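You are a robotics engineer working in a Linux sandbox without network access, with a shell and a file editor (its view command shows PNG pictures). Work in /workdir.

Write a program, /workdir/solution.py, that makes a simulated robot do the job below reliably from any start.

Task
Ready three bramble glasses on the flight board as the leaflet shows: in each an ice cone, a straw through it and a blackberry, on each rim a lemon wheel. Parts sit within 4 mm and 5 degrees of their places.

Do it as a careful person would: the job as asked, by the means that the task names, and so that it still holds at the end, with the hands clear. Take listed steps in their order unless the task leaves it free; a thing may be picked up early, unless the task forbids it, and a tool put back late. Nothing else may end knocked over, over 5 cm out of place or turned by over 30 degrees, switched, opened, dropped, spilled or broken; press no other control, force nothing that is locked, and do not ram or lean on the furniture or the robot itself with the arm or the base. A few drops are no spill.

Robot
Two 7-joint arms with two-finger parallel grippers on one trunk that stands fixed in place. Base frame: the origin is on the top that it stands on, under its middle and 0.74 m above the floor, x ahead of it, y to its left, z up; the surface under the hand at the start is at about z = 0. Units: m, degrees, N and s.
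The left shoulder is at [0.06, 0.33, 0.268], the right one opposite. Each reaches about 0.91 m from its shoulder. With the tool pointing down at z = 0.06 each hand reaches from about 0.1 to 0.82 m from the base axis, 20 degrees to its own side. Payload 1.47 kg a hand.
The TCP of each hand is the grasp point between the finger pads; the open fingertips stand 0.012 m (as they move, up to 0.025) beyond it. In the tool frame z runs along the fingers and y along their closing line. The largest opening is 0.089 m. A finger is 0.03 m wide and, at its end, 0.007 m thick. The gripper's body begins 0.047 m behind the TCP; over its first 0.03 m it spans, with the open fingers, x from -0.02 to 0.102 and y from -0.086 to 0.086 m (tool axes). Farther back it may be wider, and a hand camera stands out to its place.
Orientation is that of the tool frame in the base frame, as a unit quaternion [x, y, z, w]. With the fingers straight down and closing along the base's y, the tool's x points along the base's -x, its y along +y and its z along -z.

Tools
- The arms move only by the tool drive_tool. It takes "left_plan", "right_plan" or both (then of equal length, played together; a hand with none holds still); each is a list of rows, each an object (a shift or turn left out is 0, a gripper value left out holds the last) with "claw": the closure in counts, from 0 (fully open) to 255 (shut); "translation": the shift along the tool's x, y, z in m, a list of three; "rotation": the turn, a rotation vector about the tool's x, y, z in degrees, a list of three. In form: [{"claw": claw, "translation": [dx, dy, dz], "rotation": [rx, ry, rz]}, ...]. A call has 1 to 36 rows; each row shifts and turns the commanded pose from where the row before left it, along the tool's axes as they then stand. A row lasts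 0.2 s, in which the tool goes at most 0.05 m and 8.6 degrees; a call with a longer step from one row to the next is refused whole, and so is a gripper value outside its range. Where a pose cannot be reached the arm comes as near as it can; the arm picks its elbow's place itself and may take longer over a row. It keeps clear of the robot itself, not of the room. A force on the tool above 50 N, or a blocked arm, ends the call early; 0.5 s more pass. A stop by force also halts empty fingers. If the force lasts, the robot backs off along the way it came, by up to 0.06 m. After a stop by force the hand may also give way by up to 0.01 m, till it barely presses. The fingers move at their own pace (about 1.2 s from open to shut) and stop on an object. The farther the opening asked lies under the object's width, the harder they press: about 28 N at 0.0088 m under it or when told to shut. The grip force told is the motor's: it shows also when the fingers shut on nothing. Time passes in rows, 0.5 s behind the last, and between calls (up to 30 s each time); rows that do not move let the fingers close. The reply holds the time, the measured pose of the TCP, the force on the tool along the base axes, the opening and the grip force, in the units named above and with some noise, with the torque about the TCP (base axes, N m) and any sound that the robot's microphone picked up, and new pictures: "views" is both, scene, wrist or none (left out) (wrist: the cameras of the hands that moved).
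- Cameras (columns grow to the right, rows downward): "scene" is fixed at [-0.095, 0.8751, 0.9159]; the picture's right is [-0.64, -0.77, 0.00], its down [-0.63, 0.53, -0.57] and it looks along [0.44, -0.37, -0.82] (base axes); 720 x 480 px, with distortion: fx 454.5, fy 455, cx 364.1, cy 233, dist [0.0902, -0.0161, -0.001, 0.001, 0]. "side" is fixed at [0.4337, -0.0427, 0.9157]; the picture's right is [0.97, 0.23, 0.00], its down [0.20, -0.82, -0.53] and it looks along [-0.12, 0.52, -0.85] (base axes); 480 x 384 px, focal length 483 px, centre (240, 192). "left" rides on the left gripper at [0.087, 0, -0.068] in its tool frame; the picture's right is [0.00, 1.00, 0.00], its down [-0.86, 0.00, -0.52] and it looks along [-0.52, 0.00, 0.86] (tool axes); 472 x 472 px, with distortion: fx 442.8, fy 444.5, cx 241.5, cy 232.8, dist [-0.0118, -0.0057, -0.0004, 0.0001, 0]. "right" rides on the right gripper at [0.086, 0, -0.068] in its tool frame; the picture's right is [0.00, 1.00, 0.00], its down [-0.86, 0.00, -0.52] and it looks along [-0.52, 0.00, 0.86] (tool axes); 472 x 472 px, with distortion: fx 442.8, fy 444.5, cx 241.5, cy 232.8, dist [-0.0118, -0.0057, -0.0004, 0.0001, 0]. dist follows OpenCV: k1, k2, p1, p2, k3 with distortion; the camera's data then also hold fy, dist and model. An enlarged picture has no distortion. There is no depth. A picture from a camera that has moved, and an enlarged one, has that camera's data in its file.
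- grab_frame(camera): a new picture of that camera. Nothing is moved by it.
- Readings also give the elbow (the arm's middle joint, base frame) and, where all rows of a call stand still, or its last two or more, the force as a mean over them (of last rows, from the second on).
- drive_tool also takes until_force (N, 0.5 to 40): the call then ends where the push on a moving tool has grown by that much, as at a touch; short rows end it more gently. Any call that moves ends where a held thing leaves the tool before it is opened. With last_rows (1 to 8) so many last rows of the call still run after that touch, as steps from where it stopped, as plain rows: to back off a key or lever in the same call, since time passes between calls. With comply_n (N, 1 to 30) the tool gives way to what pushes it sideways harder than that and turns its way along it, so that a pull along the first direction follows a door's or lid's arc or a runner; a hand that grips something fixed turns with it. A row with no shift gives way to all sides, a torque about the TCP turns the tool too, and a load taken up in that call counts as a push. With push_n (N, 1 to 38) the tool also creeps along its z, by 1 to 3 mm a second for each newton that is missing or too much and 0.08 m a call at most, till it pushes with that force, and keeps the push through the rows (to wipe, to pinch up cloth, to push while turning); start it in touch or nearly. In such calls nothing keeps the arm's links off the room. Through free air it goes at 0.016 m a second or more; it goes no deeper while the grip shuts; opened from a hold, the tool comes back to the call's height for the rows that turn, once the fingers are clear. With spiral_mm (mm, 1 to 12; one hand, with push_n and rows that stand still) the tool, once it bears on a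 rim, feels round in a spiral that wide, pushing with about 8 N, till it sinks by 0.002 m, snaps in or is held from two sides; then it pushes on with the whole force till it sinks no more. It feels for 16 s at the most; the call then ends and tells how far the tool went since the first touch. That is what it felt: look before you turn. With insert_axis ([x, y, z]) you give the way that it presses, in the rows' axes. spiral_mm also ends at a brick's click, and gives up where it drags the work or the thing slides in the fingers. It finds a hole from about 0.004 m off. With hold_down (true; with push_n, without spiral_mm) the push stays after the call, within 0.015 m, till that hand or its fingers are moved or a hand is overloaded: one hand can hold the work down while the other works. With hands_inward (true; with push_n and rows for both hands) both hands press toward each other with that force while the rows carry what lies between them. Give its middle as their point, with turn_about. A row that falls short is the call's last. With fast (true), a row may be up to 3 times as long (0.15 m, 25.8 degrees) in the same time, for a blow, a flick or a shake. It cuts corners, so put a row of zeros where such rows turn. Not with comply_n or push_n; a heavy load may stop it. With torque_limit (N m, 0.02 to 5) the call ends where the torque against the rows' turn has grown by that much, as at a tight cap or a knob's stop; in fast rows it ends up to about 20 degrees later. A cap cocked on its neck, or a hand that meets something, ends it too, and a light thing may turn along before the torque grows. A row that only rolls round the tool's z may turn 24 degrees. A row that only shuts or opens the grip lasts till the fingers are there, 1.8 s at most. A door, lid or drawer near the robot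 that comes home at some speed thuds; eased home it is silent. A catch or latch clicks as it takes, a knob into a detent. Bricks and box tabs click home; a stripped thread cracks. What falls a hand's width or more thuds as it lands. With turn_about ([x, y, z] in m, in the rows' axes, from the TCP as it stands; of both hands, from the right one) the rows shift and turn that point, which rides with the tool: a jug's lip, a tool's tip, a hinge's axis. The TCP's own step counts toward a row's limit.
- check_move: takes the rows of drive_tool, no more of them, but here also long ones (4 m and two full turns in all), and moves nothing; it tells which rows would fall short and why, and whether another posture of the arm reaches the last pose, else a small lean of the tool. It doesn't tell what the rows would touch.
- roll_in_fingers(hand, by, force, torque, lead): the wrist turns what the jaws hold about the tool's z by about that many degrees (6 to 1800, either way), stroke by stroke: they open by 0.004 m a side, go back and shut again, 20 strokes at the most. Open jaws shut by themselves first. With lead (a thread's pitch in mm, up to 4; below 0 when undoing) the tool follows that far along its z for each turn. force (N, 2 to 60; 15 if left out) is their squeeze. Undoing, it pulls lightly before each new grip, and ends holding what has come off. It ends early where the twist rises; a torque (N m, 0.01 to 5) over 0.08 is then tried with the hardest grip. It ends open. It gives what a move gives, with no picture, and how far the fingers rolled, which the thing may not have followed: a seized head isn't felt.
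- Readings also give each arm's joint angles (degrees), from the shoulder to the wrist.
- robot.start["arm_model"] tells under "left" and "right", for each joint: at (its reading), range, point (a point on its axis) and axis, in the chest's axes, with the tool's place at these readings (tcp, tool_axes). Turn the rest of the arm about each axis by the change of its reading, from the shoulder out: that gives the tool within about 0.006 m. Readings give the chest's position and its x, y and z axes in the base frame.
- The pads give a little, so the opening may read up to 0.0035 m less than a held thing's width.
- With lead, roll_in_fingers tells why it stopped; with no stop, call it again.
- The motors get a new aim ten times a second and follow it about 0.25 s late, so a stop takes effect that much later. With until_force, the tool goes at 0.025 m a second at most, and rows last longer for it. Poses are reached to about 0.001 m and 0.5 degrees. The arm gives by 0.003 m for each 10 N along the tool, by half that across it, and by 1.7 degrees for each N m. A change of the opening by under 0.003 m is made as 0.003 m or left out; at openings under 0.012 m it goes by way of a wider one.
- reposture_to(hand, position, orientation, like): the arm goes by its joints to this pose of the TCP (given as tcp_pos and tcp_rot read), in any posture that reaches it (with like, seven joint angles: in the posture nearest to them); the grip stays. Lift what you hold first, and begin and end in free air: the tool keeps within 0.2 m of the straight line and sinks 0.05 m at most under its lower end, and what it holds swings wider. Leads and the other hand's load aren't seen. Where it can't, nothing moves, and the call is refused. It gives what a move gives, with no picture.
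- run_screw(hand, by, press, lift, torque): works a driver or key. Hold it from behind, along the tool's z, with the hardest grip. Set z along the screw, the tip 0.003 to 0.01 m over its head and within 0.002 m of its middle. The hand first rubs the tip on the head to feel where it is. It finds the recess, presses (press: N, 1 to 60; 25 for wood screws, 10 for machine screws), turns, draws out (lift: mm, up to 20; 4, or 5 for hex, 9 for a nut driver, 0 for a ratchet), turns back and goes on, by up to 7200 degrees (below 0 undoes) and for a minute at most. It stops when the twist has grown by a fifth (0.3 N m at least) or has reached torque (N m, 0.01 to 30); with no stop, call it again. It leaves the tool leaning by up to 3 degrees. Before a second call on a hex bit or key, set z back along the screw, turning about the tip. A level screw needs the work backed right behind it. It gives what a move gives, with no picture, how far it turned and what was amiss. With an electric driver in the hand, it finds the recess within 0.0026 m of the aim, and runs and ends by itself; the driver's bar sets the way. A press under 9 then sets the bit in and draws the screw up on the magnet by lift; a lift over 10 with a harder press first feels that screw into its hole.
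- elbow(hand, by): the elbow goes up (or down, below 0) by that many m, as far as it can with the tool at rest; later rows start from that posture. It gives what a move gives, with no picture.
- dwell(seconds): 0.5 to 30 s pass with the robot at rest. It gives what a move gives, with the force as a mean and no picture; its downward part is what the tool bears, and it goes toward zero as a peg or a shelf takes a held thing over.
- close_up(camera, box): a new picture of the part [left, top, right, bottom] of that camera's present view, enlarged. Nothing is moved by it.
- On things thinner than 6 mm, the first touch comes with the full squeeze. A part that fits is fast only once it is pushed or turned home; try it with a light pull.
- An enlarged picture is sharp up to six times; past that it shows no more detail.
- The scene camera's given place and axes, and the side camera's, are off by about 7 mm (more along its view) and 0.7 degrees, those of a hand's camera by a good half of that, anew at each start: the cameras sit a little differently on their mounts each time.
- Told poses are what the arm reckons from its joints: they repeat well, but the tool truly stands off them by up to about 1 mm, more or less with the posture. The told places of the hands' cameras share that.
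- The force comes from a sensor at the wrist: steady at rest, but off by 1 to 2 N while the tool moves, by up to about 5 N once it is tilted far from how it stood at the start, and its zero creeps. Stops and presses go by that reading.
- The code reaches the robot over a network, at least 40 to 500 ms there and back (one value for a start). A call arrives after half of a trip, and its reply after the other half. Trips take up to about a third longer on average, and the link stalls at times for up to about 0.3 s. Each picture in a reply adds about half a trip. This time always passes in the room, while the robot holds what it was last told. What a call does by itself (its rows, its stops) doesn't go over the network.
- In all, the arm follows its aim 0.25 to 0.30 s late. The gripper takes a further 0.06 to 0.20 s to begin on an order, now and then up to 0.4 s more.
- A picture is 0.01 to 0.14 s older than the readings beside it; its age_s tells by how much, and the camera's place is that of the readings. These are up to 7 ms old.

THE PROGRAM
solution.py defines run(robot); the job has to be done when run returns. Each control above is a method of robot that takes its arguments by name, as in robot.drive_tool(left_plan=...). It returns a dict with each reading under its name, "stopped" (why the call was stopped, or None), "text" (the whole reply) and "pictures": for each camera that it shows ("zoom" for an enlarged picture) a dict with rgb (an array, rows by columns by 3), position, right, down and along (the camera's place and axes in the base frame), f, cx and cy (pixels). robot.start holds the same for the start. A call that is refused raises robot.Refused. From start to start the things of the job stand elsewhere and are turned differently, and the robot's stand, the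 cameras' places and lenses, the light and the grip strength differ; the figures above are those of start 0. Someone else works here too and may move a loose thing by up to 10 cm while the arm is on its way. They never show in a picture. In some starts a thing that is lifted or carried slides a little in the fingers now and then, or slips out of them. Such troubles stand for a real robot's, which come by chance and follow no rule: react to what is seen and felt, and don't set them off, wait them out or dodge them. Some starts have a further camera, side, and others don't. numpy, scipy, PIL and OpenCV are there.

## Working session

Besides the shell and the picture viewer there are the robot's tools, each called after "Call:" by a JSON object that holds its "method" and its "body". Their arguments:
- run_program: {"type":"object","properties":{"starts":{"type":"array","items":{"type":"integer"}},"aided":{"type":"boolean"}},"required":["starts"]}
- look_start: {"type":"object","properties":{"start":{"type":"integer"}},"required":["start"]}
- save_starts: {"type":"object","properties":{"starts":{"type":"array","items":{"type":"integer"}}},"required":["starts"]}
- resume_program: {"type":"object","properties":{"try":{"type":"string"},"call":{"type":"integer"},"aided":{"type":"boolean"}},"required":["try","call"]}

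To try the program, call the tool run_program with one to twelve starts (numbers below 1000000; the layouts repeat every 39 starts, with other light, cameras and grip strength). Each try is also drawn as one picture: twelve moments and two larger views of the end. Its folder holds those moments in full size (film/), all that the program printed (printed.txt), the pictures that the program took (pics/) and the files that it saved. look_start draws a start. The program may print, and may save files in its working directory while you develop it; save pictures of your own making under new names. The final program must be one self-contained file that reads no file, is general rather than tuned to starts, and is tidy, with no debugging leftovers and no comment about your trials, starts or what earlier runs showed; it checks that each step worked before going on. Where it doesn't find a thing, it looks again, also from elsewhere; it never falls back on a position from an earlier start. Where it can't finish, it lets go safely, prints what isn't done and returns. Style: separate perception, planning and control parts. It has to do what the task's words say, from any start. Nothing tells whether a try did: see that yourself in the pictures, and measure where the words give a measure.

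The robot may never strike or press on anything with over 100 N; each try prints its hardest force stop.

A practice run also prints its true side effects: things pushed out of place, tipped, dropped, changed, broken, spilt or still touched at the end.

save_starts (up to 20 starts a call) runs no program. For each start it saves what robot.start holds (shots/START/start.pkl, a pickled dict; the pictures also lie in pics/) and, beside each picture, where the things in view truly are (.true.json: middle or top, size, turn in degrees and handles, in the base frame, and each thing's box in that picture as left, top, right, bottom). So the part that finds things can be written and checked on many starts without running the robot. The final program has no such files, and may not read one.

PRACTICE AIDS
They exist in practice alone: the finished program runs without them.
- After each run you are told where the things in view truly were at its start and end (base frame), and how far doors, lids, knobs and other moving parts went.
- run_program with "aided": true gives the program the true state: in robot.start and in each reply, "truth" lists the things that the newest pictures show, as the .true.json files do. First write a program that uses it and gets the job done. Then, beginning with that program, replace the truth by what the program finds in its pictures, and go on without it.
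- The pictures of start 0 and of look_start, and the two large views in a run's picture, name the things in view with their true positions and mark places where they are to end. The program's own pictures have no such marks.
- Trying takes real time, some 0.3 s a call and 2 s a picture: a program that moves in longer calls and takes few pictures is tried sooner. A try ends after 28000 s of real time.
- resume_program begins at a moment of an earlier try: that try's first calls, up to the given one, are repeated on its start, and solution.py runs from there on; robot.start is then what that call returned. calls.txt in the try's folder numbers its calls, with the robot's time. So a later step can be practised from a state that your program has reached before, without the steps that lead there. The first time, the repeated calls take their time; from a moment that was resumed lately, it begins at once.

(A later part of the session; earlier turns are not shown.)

View /workdir/pics/m1.png

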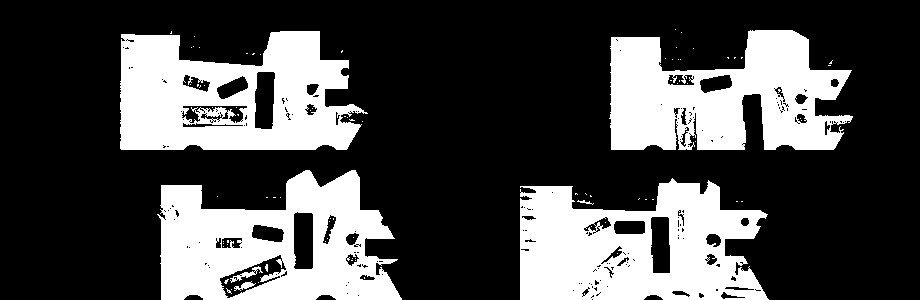

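```bash
cd /workdir; wc -l parts/*.py; cat parts/00_head.py parts/10_geometry.py
```

```text
    67 parts/00_head.py
   125 parts/10_geometry.py
   137 parts/20_view.py
   130 parts/22_search.py
   262 parts/23_fit.py
   142 parts/24_find.py
   124 parts/25_fallen.py
    89 parts/26_scene.py
   341 parts/30_planning.py
   159 parts/35_handling.py
   270 parts/40_control.py
   553 parts/50_job.py
  2399 total
"""Readies three bramble glasses on the flight board, in the order that the leaflet shows.

Parts of this file: measures, geometry, perception, planning, control, and the job itself.
Lengths are in m, angles in rad unless a name says otherwise; places are in the base frame.
"""
import copy
from contextlib import suppress
from dataclasses import dataclass, replace
from functools import cached_property
from itertools import product

import cv2
import numpy as np
from scipy import ndimage
from scipy.optimize import least_squares
from scipy.spatial import ConvexHull
from scipy.spatial.transform import Rotation

# ======================================================================================
# Measures of the parts, and their places according to the leaflet
# ======================================================================================

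BOARD_LENGTH, BOARD_WIDTH, BOARD_TOP = 0.33, 0.11, 0.018
SEAT_PITCH, SEAT_RADIUS, SEAT_FLOOR = 0.11, 0.0372, 0.011
GLASS_HEIGHT, RIM_RADIUS, LIP_RADIUS = 0.096, 0.0396, 0.0012
CONE_HEIGHT, CONE_FOOT_RADIUS, CONE_TOP_RADIUS = 0.1, 0.028, 0.0108
CONE_TAPER, CONE_FLAT = (CONE_FOOT_RADIUS - CONE_TOP_RADIUS) / CONE_HEIGHT, np.radians(30)     # it has twelve flats
FUNNEL_RADIUS, FUNNEL_DEPTH, CONE_BORE = 0.0062, 0.005, 0.004
STRAW_LENGTH, STRAW_RADIUS, STRAW_BORE = 0.16, 0.003, 0.0024
WHEEL_RADIUS, WHEEL_THICKNESS, SLOT_END = 0.021, 0.007, 0.002
BERRY_AXES, BERRY_LOOK = np.array([0.011, 0.0095, 0.009]), 0.945      # its knobbly outline looks that much smaller

RIM_HEIGHT = SEAT_FLOOR + GLASS_HEIGHT      # of a seated glass
WEDGE_RATIO = 5.1       # a berry between cone and glass sinks this many times as far as the cone moves away
CONE_LEAD = 0.0022      # a cone is first set this far toward the berry's side
TOLERANCE, ANGLE_TOLERANCE = 0.004, np.radians(5)


@dataclass(frozen=True, eq=False)
class Kind:
    """A kind of part. Its own z is up when it stands; the origin is its middle."""
    name: str
    height: float
    stock_height: float     # of its middle, where it is laid out
    pitch: float            # between neighbours in their holder
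    final_height: float     # of its middle, when it is in place
    offset: float           # of its place from the glass's axis
    bearing: float          # of its place, from the board's long axis
    posts: tuple            # upright cylinders that cover it: x, radius, top
    balls: tuple            # balls that cover it: x, z, radius


BOARD = Kind("flight board", BOARD_TOP, 0.009, 0.0, 0.009, 0.0, 0.0, (), ())
GLASS = Kind("glass", GLASS_HEIGHT, 0.048, 0.14, 0.059, 0.0, 0.0, ((0, 0.041, 0.048),),
             ((0, -0.026, 0.043), (0, 0.026, 0.046)))
CONE = Kind("ice cone", CONE_HEIGHT, 0.054, 0.09, 0.076, 0.0, 0.0,
            ((0, 0.0125, 0.05), (0, 0.0155, 0.04), (0, 0.021, 0.022), (0, 0.029, -0.01)),
            ((0, -0.037, 0.031), (0, 0, 0.024), (0, 0.035, 0.017)))
STRAW = Kind("straw", STRAW_LENGTH, 0.088, 0.045, 0.106, 0.0, 0.0, ((0, 0.004, 0.08),),
             tuple((0, z, 0.005) for z in np.arange(-0.077, 0.08, 0.014)))
WHEEL = Kind("lemon wheel", 2 * WHEEL_RADIUS, 0.032, 0.045, 0.105, RIM_RADIUS, np.radians(34.4),
             tuple((x, 0.005, top) for x, top in ((-0.017, 0.015), (-0.008, 0.021), (0, 0.021), (0.008, 0.021),
                                                  (0.017, 0.015))), ((0, 0, 0.021),))
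BERRY = Kind("blackberry", 2 * BERRY_AXES[2], 0.013, 0.046, 0.085, 0.027, np.radians(241.5),
             ((0, 0.011, 0.009),), ((0, 0, 0.011),))
KINDS = (GLASS, CONE, STRAW, WHEEL, BERRY)      # in the leaflet's order

# ======================================================================================
# Geometry
# ======================================================================================

UP = np.array([0.0, 0.0, 1.0])
LYING = 0.6     # a part that is tilted by more than this no longer stands


def plane_rotation(angle, i, j):
    angle = np.asarray(angle, float)
    m = np.zeros(angle.shape + (3, 3))
    m[..., 3 - i - j, 3 - i - j] = 1
    m[..., i, i] = m[..., j, j] = np.cos(angle)
    m[..., j, i] = np.sin(angle)
    m[..., i, j] = -np.sin(angle)
    return m


def rot_x(angle):
    return plane_rotation(angle, 1, 2)


def rot_y(angle):
    return plane_rotation(angle, 2, 0)


def rot_z(angle):
    return plane_rotation(angle, 0, 1)


def rotvec_of(matrix):
    return Rotation.from_matrix(matrix).as_rotvec()


def matrix_of(rotvec):
    return Rotation.from_rotvec(rotvec).as_matrix()


def wrap(angle, period=2 * np.pi):
    return (angle + period / 2) % period - period / 2


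def unit(v):
    return v / np.linalg.norm(v, axis=-1, keepdims=True)


def heading(angle):
    """The level unit vector(s) at this bearing."""
    return np.stack([np.cos(angle), np.sin(angle), np.zeros_like(angle, float)], -1)


def bearing(v):
    return np.arctan2(v[..., 1], v[..., 0])


def at_height(point, z):
    return np.array([point[0], point[1], z])


def level_distance(a, b):
    return float(np.hypot(a[0] - b[0], a[1] - b[1]))


def tool_axes(camera_bearing, lean=0.0):
    """Fingers down, the camera toward `camera_bearing`, the wrist leaning that way by `lean`."""
    return rot_z(camera_bearing) @ rot_y(lean) @ np.diag([1.0, -1.0, -1.0])


@dataclass(eq=False)
class Pose:
    pos: np.ndarray
    rot: np.ndarray

    def __matmul__(self, other):
        return Pose(self.pos + self.rot @ other.pos, self.rot @ other.rot)

    def inverse(self):
        return Pose(-self.pos @ self.rot, self.rot.T)

    def apply(self, points):
        return self.pos + np.asarray(points) @ self.rot.T

    def shifted(self, by):
        return Pose(self.pos + by, self.rot)

    @property
    def yaw(self):
        return float(bearing(self.rot[:, 0]))

    @property
    def tilt(self):
        return float(np.arccos(np.clip(self.rot[2, 2], -1, 1)))


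def standing(pos, yaw=0.0):
    return Pose(np.asarray(pos, float), rot_z(yaw))


@dataclass(eq=False)
class Part:
    kind: Kind
    pose: Pose
    felt: bool = False      # of a cone: whether a flat is known to face along its x

    @property
    def pos(self):
        return self.pose.pos

    @property
    def lying(self):
        return abs(self.pose.rot[2, 1]) > np.sin(LYING) if self.kind is WHEEL else self.pose.tilt > LYING

    def balls(self):
        shape = np.array(self.kind.balls)
        return np.c_[self.pose.apply(shape[:, [0, 0, 1]] * [1, 0, 1]), shape[:, 2]]

    def posts(self):
        if self.pose.tilt > 0.2:
            balls = self.balls()
            return np.c_[balls[:, :2], balls[:, 3], balls[:, 2] + balls[:, 3]]
        shape = np.array(self.kind.posts)
        tops = self.pose.apply(shape[:, [0, 0, 2]] * [1, 0, 1])
        return np.c_[tops[:, :2], shape[:, 1], tops[:, 2]]
```

```bash
cd /workdir; cat parts/50_job.py
```

```text
# ======================================================================================
# The job: getting to know the table
# ======================================================================================

TABLE = ((-0.05, -0.55), (0.68, 1.08))      # corners of the stretch that is searched
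LEAST_BOARD_SCORE = 0.6


class Scout:
    """Looks round with the hand camera and keeps the scene up to date."""

    def __init__(self, arm):
        self.arm, self.hand, self.scene, self.room = arm, arm.hand, arm.scene, arm.scene.room
        self.oriented = False       # whether the camera's errors are known

    def survey(self):
        scene, camera = self.scene, self.hand.camera
        views = self.find_wall() + self.sweep()
        learn_wood(camera, views)
        self.room.measure(views)
        scene.set_board(Part(BOARD, self.find_board(views)))
        glasses = [Part(GLASS, standing(place))
                   for score, place in search(GLASS, views, Grid(*TABLE), GLASS.stock_height, 0.005)[:3] if score > 0.3]
        round_board = self.look_round_board()
        calibrate(camera, views + round_board, [scene.board] + glasses, scene.hiding)
        for kind in KINDS:
            guesses = find_standing(kind, views, Grid(*TABLE), self.room)
            self.take_stock(kind, [part.pos for part in guesses])
        self.room.clutter_y = min([part.pos[1] for part in scene.stock]
                                  + [station.seat[1] for station in scene.stations]) - 0.06
        for glass in scene.stocked(GLASS)[:1]:
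            close = self.look_twice(at_height(glass.pos, GLASS_HEIGHT), 0.2)
            calibrate(camera, views + round_board + close, [scene.board] + scene.stocked(GLASS), scene.hiding)
        self.oriented = True

    def orient(self):
        """Gets to know this camera by what the other one has found."""
        scene, views = self.scene, self.look_round_board()
        views += self.look_twice(at_height(scene.board.pos, RIM_HEIGHT), 0.24)
        if not views:
            raise NoWay
        learn_wood(self.hand.camera, views)
        calibrate(self.hand.camera, views, [scene.board] + scene.placed(GLASS), scene.hiding)
        self.oriented = True

    def find_wall(self):
        """Looks to the left, farther and farther, till the table is seen to end."""
        centres, radii = arm_balls(self.hand.side, self.hand.posture[None], hand_balls(self.hand.opening))
        self.room.wall_y = max(self.room.wall_y, (centres[0, :, 1] + radii).max() + 0.015)
        views = []
        for _ in range(4):
            before = self.room.wall_y
            views.append(self.arm.look_at((0.3, min(before + 0.12, 0.9), 0), (0.55, 0.6), (0.55, 0.7)))
            learn_wood(self.hand.camera, views)
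            self.room.measure(views)
            if self.room.wall_y < before + 0.03:
                break
        return views

    def spots(self, pitch):
        """Places all over the stretch of table where the job's things may be, in the order of a sweep."""
        xs = np.linspace(0.18, 0.42, round(0.24 / pitch) + 1)
        ys = self.room.wall_y - 0.16 - np.arange(0, 0.73, pitch)
        return [np.array([x, y, 0.0]) for row, y in enumerate(ys) for x in xs[::(-1) ** row]]

    def sweep(self, distance=0.48):
        views = []
        for spot in self.spots(0.24):
            with suppress(Setback):
                views.append(self.arm.look_at(spot, (distance, distance + 0.06)))
        return views

    def find_board(self, views):
        for distance in (0.42, 0.54, None):
            score, pose = search_board(views, Grid(*TABLE, 0.004)) if views else (0, None)
            if score > LEAST_BOARD_SCORE:
                return pose
            if distance:
                views = self.sweep(distance)
        raise Missing(BOARD)

    def find_board_again(self):
        board = self.scene.board
        views = self.look_twice(board.pos, 0.5)
        found = self.find_board(views)
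        found = standing(found.pos, board.pose.yaw + wrap(found.yaw - board.pose.yaw, np.pi))
        views += self.look_twice(found.pos, 0.4)
        self.scene.move_board(fit_standing(Part(BOARD, found), views, 0.005).pose)

    def look_round_board(self):
        """Views of the board from several sides and heights."""
        middle = (self.scene.board.pos + self.scene.stations[-1].seat) / 2
        outward, views = bearing(middle - SHOULDER[self.hand.side]), []
        for turn, height, lean in ((-110, 0.22, 0), (0, 0.22, 0), (110, 0.22, 0), (45, 0.14, -20), (-45, 0.3, -20)):
            stands = [Stand(tool_axes(outward + np.radians(turn + off), np.radians(lean)), [middle + (height + up) * UP],
                            cost=abs(off) / 30 + 10 * up) for off in (0, -20, 20, -40, 40) for up in (0, 0.05, 0.1)]
            with suppress(Setback):
                self.arm.go_to_best(stands)
                views.append(self.hand.view())
        return views

    def look_twice(self, spot, distance, slants=(0.3, 0.15, 0.5), sides=(None, None)):
        """Views of the spot from two sides, or as many as the arm can get."""
        views = []
        for side in sides:
            with suppress(Setback):
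                views.append(self.arm.look_at(spot, distance * np.array([1, 1.2, 1.45]), slants, side, *views))
        return views

    def take_stock(self, kind, guesses):
        """Finds the parts of this kind that are not on the board, looking at the guessed places first.

        What does not show plainly from two sides is looked at again, and counts only if nothing better turns up."""
        scene, sure, doubtful, visited = self.scene, [], [], []
        wanted, spots = len(scene.stations) - len(scene.placed(kind)), guesses + self.spots(0.18)

        def new(place, known):
            return all(level_distance(place, other) > APART[kind] for other in known)

        while spots and len(sure) < wanted:
            spot = spots.pop(0)
            if not new(spot, visited + [part.pos for part in sure]):
                continue
            visited.append(spot)
            views = self.look_twice(at_height(spot, kind.stock_height), 0.33)
            for part in find_loose(kind, views, Grid(spot[:2] - 0.2, spot[:2] + 0.2), self.room):
                if not new(part.pos, [other.pos for other in sure + scene.placed(kind)]):
                    continue
                if plain_in_all(part, views):
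                    sure.append(part)
                elif new(part.pos, scene.empty_places):
                    doubtful.insert(0, part)
                    spots.insert(0, part.pos)
        for part in doubtful:
            sure += [part] * new(part.pos, [other.pos for other in sure])
        scene.stock = [part for part in scene.stock if part.kind is not kind] + sure[:wanted]

    def inspect(self, station, kinds):
        """Measures these parts of the station from two sides, and from farther off if one does not show.

        Heights are counted from the glass's rim. Returns the parts that were not seen."""
        scene, glass = self.scene, station.parts[GLASS]
        unseen = [station.parts[kind] for kind in kinds]
        side = scene.yaw + kinds[-1].bearing
        sides = (side - 1.1, side + 1.1) if kinds[-1].offset else (None, None)
        for distance, slants in ((0.22, (0.45, 0.3, 0.6)), (0.28, (0.3, 0.15, 0.7))):
            views = self.look_twice(at_height(station.seat, 0.11), distance, slants, sides)

            def measured(fit_of, part):
                return fit_of(part, [view.among(scene.hiding(part)) for view in views], 0.003)

            board = measured(fit_standing, scene.board) if GLASS in kinds else None
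            if board and board.confirms(BOARD):
                scene.move_board(board.pose)
            rim = measured(fit_freely, glass)
            if not rim.confirms(GLASS):
                continue
            level = 0.0 if glass in unseen else GLASS.final_height - rim.pose.pos[2]
            glass.pose = rim.pose.shifted(level * UP)
            for part in list(unseen):
                fit = rim if part is glass else measured(fit_freely, part)
                if fit.confirms(part.kind):
                    part.pose = fit.pose.shifted(level * UP)
                    unseen.remove(part)
            if not unseen:
                break
        return unseen


# ======================================================================================
# The job: taking a part and putting it in its place
# ======================================================================================

class Handler:
    """Takes parts up and puts them down, looking and feeling at each stage."""

    def __init__(self, arm):
        self.arm, self.hand, self.scene = arm, arm.hand, arm.scene
        self.load = None        # the held part
        self.held = None        # its pose in the tool frame
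        self.origin = None      # its pose before it was taken
        self.skews = []         # how far sideways of the jaws' middle the camera has seen gripped cones

    def hover(self, tool, height):
        self.hand.settle_at(tool.pos + height * UP, tool.rot)

    def sight(self, part, spread, view):
        """Measures where a resting part stands; tells whether the view has shown it.

        A flat line of sight tells little of the distance, so a small change of that is not believed."""
        slant = view.slant(part.pose.apply(part.kind.height / 2 * UP))
        if part.kind is GLASS and slant > STEEP_ENOUGH:
            return False
        others = self.scene.hiding(part) + ([self.load] if self.load else [])
        fit = fit_standing(part, [view.among(others)], spread)
        if fit.refutes(part.kind):
            raise Missing(part.kind)
        if not fit.confirms(part.kind):
            return False
        if part is self.scene.board:
            self.scene.move_board(fit.pose)
        else:
            shift, toward = fit.pose.pos - part.pos, heading(bearing(view.eye().pos - part.pos))
            doubt = ramp(slant, 0.7, 0.95) * (part.kind is not STRAW and np.linalg.norm(shift) < 0.007)
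            part.pose = fit.pose.shifted(-doubt * (shift @ toward) * toward)
        return True

    def sight_load(self, view):
        """Measures how the held part sits in the fingers now."""
        load = self.load
        load.pose = view.tool @ self.held
        fit = fit_held(load, view.among(self.scene.hiding(load)))
        if fit.confirms(load.kind):
            load.pose, self.held = fit.pose, view.tool.inverse() @ fit.pose

    def close(self, grip):
        """Closes the fingers; tells whether they hold something of the right width."""
        hand = self.hand
        if grip.asks:
            hand.close_on(grip.asks, grip.squeeze)
        else:
            hand.close_gently(*grip.holds, grip.squeeze)
        return grip.holds[0] < hand.opening < grip.holds[1] + 0.001 and hand.squeeze > grip.squeeze / 2

    def approach(self, part, stands):
        """Brings the open fingers round the part from the first stand that can be reached; returns that grasp."""
        hand, grip = self.hand, GRIPS[part.kind]
        hand.set_opening(grip.wide)
        grasp, seen = self.arm.travel(stands).note, False
        for rise in grip.rises:
            self.hover(part.pose @ grasp, rise)
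            seen |= self.sight(part, 0.0015 if seen else 0.003, hand.view())
        if not seen:
            raise Missing(part.kind)
        tool = part.pose @ grasp
        self.hover(tool, grip.rises[-1])
        if hand.feel_toward(tool.pos, 3) and hand.pos[2] > tool.pos[2] + 0.004:
            raise Missing(part.kind)
        return grasp

    def feel_flats(self, cone, space):
        """A cone's flats do not show in pictures, but the jaws close farthest where they lie on two of them."""
        hand, grip, turns, widths = self.hand, GRIPS[CONE], [], []
        grasp = self.approach(cone, plan_feel(cone, space, hand.posture))
        for turn in (np.arange(6) - 2.5) / 6 * CONE_FLAT:
            tool = Pose(cone.pos, rot_z(turn) @ cone.pose.rot) @ grasp
            hand.move(tool.pos, tool.rot)
            if not self.close(grip):
                raise Missing(CONE)
            turns.append(turn + rotvec_of(hand.rot @ tool.rot.T)[2])
            widths.append(hand.opening + 2 * CONE_TAPER * (hand.pos[2] - tool.pos[2]))
            hand.set_opening(grip.loose)
        flat = flat_of(np.array(turns), np.array(widths), np.arccos(-grasp.rot[2, 2]))
        cone.pose, cone.felt = Pose(cone.pos, rot_z(flat) @ cone.pose.rot), True
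        hand.move(hand.pos + grip.rises[0] * UP, (cone.pose @ grasp).rot, 0.1)

    def take(self, part, station):
        hand, kind, grip = self.hand, part.kind, GRIPS[part.kind]
        spaces = [replace(self.arm.space(), posts=posts) for posts in self.scene.obstacles(part, station)]
        if kind is CONE and not part.felt:
            self.feel_flats(part, spaces[0])
        self.approach(part, plan_pick(part, self.scene.target(kind, station), *spaces, hand.posture))
        if not self.close(grip):
            raise Missing(kind)
        view = hand.view().among(self.scene.hiding(part))
        fit = fit_gripped(part, view)
        if kind is CONE:
            self.learn_skew(part, view)
        self.scene.forget(part)
        self.load, self.origin = part, part.pose
        self.held = hand.pose.inverse() @ (fit.pose if fit.confirms(kind) else part.pose)
        hand.move(hand.pos + grip.rises[0] * UP, speed=0.1)
        self.sight_load(hand.view())

    def put(self, station):
        hand, part = self.hand, self.load
        kind, grip = part.kind, GRIPS[part.kind]
        stands = self.scene.target(kind, station).stands(self.held.inverse())
        chosen = self.arm.go_to_best(stands, grip.loose, station.receivers(kind), part).note

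        def place():
            return min(self.scene.target(kind, station).poses(), key=lambda pose: np.linalg.norm(pose.rot - chosen.rot))

        def goal():
            return self.scene.target(kind, station).release(place(), self.held.inverse())

        for trial in (0, 0.0015, -0.0015):
            view = hand.view()
            self.sight_load(view)
            self.sight(station.base(kind), 0.0025, view)
            self.hover(goal(), grip.descents[-1])
            view = hand.view()
            self.sight_load(view)
            if kind is not GLASS:
                self.sight(station.base(kind), 0.001, view)
            if self.lower(goal().shifted(trial * grip_axes(view.tool)[0])):
                part.pose, station.parts[kind] = place(), part
                self.let_go(grip.loose, 0.07)
                return
            hand.move(at_height(hand.pos, goal().pos[2] + grip.descents[0]), speed=0.1)
        raise Setback(f"a {kind.name} does not go into its place")

    def lower(self, tool):
        """Lowers the load from just over its place till it rests; tells whether it has gone all the way."""
        hand, kind = self.hand, self.load.kind
        self.hover(tool, GRIPS[kind].descents[-1])
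        if kind is GLASS:
            return self.seat_glass(tool)
        if kind is BERRY:
            hand.feel_toward(tool.pos + 0.001 * UP, 3, 0.015)
            if hand.pos[2] < tool.pos[2] + 0.004:
                hand.settle_finely(tool.pos, tool.rot, tool.rot[:, 1])
            return hand.pos[2] < tool.pos[2] + 0.004
        if not hand.feel_toward(tool.pos - 0.006 * UP, 3, 0.015) and kind is CONE:
            return False
        if kind is CONE and hand.pos[2] < tool.pos[2] + 0.006:
            hand.settle_at(at_height(tool.pos, hand.pos[2] + 0.0003), tool.rot, 0.02)
        return hand.pos[2] < tool.pos[2] + 0.006

    def seat_glass(self, tool):
        """A carried glass hangs a little askew, so its foot may land on the seat's edge, or in the seat but off centre."""
        hand, aim, (along, across) = self.hand, tool.pos, grip_axes(tool)
        seated, step = aim[2] + 0.004, 0.0
        for _ in range(9):
            if not hand.feel_toward(aim - 0.006 * UP, 3, 0.015):
                return False
            if hand.pos[2] < seated:
                break
            seated = max(seated, hand.pos[2] - 0.005)
            side = hand.bearing_side(hand.pos[2] - BOARD_TOP)
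            step = -np.sign(side @ along) * (0.0025 if step * (side @ along) <= 0 else 0.0014)
            aim = aim + step * along - 0.0008 * (side @ across) * across
            hand.move(at_height(aim, hand.pos[2]), speed=0.02)
        else:
            return False
        place = tool @ self.held
        hand.set_opening(GRIPS[GLASS].loose)
        fit = fit_gripped(Part(GLASS, place.shifted(aim - tool.pos)), hand.view())
        error = fit.pose.pos - place.pos
        if fit.confirms(GLASS) and np.linalg.norm(error) > 0.0007 and self.close(GRIPS[GLASS]):
            aim = at_height(tool.pos + along * ((hand.pos - error - tool.pos) @ along), hand.pos[2])
            hand.move_through([(hand.pos + 0.002 * UP, tool.rot), (aim + 0.002 * UP, tool.rot)], 0.02)
            hand.feel_toward(aim - 0.003 * UP, 3, 0.015)
        return True

    def let_go(self, opening, rise):
        self.hand.set_opening(opening)
        self.load = None
        self.hand.move(self.hand.pos + rise * UP, speed=0.1)

    def put_back(self):
        hand, part, grip = self.hand, self.load, GRIPS[self.load.kind]
        part.pose = hand.pose @ self.held
        tool = self.origin @ self.held.inverse()
        self.arm.go_to_best([Stand(tool.rot, [tool.pos + grip.rises[0] * UP, tool.pos])], grip.wide, load=part)
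        self.sight_load(hand.view())
        tool = self.origin @ self.held.inverse()
        self.hover(tool, grip.rises[0])
        hand.feel_toward(tool.pos - 0.003 * UP, 3)
        part.pose = self.origin
        self.scene.stock.append(part)
        self.let_go(grip.wide, grip.rises[0])

    def shift_cone(self, station, shift, earlier=None):
        """Pinches a cone's top with the jaws' middle off by `shift`, so that they draw it there; returns the stand.

        The arm repeats itself better than the camera measures, so a shift can go on from an earlier one's stand."""
        hand, cone = self.hand, station.parts[CONE]
        hand.set_opening(CONE_TIP.wide + 2 * np.linalg.norm(shift))
        if earlier:
            stand, tool = self.arm.travel([earlier]), earlier.note.shifted(shift)
            self.hover(tool, CONE_TIP.rises[-1])
        else:
            close_by = [part for part in station.parts.values() if part.kind is not STRAW]
            stand = self.arm.go_to_best(cone_tip_stands(cone, bearing(shift)), without=close_by)
            grasp = standing(cone.pos).inverse() @ Pose(stand.path[-1], stand.rot)
            self.hover(standing(cone.pos) @ grasp, CONE_TIP.rises[-1])
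            if not self.sight(cone, 0.001, hand.view()):
                raise Missing(CONE)
            tool = standing(cone.pos + shift - self.skew * stand.rot[:, 1]) @ grasp
        if not hand.feel_toward(tool.pos, 3):
            hand.settle_finely(tool.pos, tool.rot, tool.rot[:, 1])
            tool = Pose(hand.pos, tool.rot)
            if self.close(CONE_TIP):
                self.learn_skew(cone, hand.view())
        self.let_go(CONE_TIP.loose, CONE_TIP.rises[0])
        return replace(stand, note=tool)

    def learn_skew(self, cone, view):
        """The jaws centre what they hold, so a cone in them tells how far the camera's reckoning is off sideways."""
        fit = fit_gripped(cone, view)
        if fit.confirms(CONE):
            self.skews.append(view.tool.inverse().apply(fit.pose.apply(CONE_HEIGHT / 2 * UP))[1])

    @property
    def skew(self):
        return np.median(self.skews) if self.skews else 0.0


# ======================================================================================
# The job: its steps, their checks, and what is done after a setback
# ======================================================================================

CLOSE_ENOUGH = {GLASS: 0.0045, CONE: 0.002, STRAW: 0.0035, WHEEL: 0.003, BERRY: 0.002}


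class Worker:
    """One arm, with its ways to look and to handle."""

    def __init__(self, hand, other, scene):
        self.hand, self.arm = hand, Arm(hand, other, scene)
        self.scout, self.handler = Scout(self.arm), Handler(self.arm)

    def effort(self, part, target, obstacles, other):
        """How hard it would be to bring the part to its target past these obstacles, with the other worker parked."""
        space = self.arm.space(other_posture=other.arm.parking[0].posture)
        options = plan_pick(part, target, *(replace(space, posts=posts) for posts in obstacles), self.hand.posture)
        return options[0].cost if options else 30


class Job:
    ATTEMPTS = 6
    EASY, CHANGE = 2.5, 1.0     # efforts: of a step that is not worth a change of arms, and of such a change

    def __init__(self, robot):
        rig, self.scene = Rig(robot), Scene()
        left, right = Hand(rig, "left"), Hand(rig, "right")
        self.workers = Worker(left, right, self.scene), Worker(right, left, self.scene)
        self.worker = self.workers[0]   # the one at work; the other is parked
        self.baffled = []               # the workers that have found no way in the present step

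    def run(self):
        self.workers[1].arm.park()
        self.worker.scout.survey()
        self.scene.direction = min((0.0, np.pi), key=self.garnish_effort)
        for kind in KINDS:
            for station in self.scene.stations:
                if station.base(kind) and (kind is not BERRY or CONE in station.parts):
                    self.install(kind, station)
        self.worker.hand.set_opening(FULL_OPENING)
        self.worker.arm.look_at(self.scene.board.pos + 0.1 * UP, (0.42, 0.48))

    def assign(self, effort):
        """Gives the next work to the arm for which `effort` is least, and returns that worker."""
        def cost(worker, idle):
            return effort(worker, idle) + 10 * self.baffled.count(worker)

        other = self.workers[self.worker is self.workers[0]]
        present = cost(self.worker, other)
        if present > self.EASY and cost(other, self.worker) + self.CHANGE < min(present, 29):
            self.worker.arm.park()
            self.worker = other
        if not self.worker.scout.oriented:
            self.worker.scout.orient()
        return self.worker

    def garnish_effort(self, direction):
        """How hard the garnish would be to place with the leaflet's long axis in this direction."""
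        scene = self.scene
        total, yaw = 0.0, scene.board.pose.yaw + direction
        for kind, station in product((WHEEL, BERRY), scene.stations):
            part = self.nearest(kind, station)
            if part is None:
                continue
            built = [Part(k, Target(k, s.seat, yaw).poses()[0]).posts() for s in scene.stations
                     for k in KINDS[:KINDS.index(kind)] if s is not station or k not in (GLASS, CONE)]
            posts = np.vstack(built + [p.posts() for p in scene.stocked(WHEEL) + scene.stocked(BERRY) if p is not part])
            total += min(worker.effort(part, Target(kind, station.seat, yaw), (posts, posts), idle)
                         for worker, idle in (self.workers, self.workers[::-1]))
        return total

    def nearest(self, kind, station):
        return min(self.scene.stocked(kind), key=lambda part: level_distance(part.pos, station.seat), default=None)

    def install(self, kind, station):
        """Works at one step till it is seen to be done, or till the attempts are used up."""
        setback, self.baffled = None, []
        for _ in range(self.ATTEMPTS):
            try:
                if setback:
                    self.recover(kind, setback)
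                setback = None
                if self.attempt(kind, station):
                    return
            except Setback as latest:
                setback = latest
        if setback:
            with suppress(Setback):
                self.recover(kind, setback)

    def attempt(self, kind, station):
        """Brings a part, or takes up again the one that is there; tells whether nothing more is to be done about it."""
        part = station.parts.get(kind) or self.nearest(kind, station)
        if part is None:
            return True
        if kind is not BERRY or kind not in station.parts:
            target, obstacles = self.scene.target(kind, station), self.scene.obstacles(part, station)
            handler = self.assign(lambda worker, idle: worker.effort(part, target, obstacles, idle)).handler
            handler.take(part, station)
            handler.put(station)
        if part in self.worker.scout.inspect(station, [CONE, kind] if kind in (STRAW, BERRY) else [kind]):
            self.scene.forget(part)
            raise Missing(kind)
        if kind is BERRY:
            self.let_berry_down(station)
            return True
        shift, angle = self.scene.misfit(part, station)
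        done = np.linalg.norm(shift) < CLOSE_ENOUGH[kind] and angle < 1.4 * ANGLE_TOLERANCE
        if done and kind is STRAW:
            self.true_cone(station)
        return done

    def true_cone(self, station):
        """A berry's height hangs on the cone's place, to a fraction of a millimetre."""
        for _ in range(4):
            error = at_height(self.scene.misfit(station.parts[CONE], station)[0], 0)
            if abs(error @ heading(self.scene.yaw + BERRY.bearing)) < 0.0005 and np.linalg.norm(error) < 0.0012:
                return
            self.worker.handler.shift_cone(station, -error)
            self.worker.scout.inspect(station, [STRAW, CONE])

    def let_berry_down(self, station):
        """Draws the cone away from a berry that sits too high; by the next pair of flats, clear of the lemon wheel.

        A berry cannot be raised again, so the first and least exact draw stops short."""
        away, pinch = heading(self.scene.yaw + BERRY.bearing + np.pi + CONE_FLAT), None
        for _ in range(5):
            excess = self.scene.misfit(station.parts[BERRY], station)[0][2]
            if excess < CLOSE_ENOUGH[BERRY]:
                return
            sink = excess - (0.0003 if pinch else 0.9 * CLOSE_ENOUGH[BERRY])
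            pinch = self.worker.handler.shift_cone(station, sink / WEDGE_RATIO / np.cos(CONE_FLAT) * away, pinch)
            if station.parts[BERRY] in self.worker.scout.inspect(station, [CONE, BERRY]):
                return

    def recover(self, kind, setback):
        """Empties the hand and finds again what has gone astray."""
        handler, scout, last_seen = self.worker.handler, self.worker.scout, self.worker.hand.pos
        if handler.load and not isinstance(setback, Dropped):
            handler.put_back()
        else:
            handler.let_go(GRIPS[kind].wide, 0.03)
        if isinstance(setback, NoWay):
            self.baffled.append(self.worker)
        elif isinstance(setback, Missing) and setback.kind is BOARD:
            scout.find_board_again()
        elif isinstance(setback, Dropped) or (isinstance(setback, Missing) and setback.kind is kind):
            self.scene.empty_places.append(last_seen)
            scout.take_stock(kind, [last_seen] + [part.pos for part in self.scene.stocked(kind)])


def run(robot):
    Job(robot).run()
```

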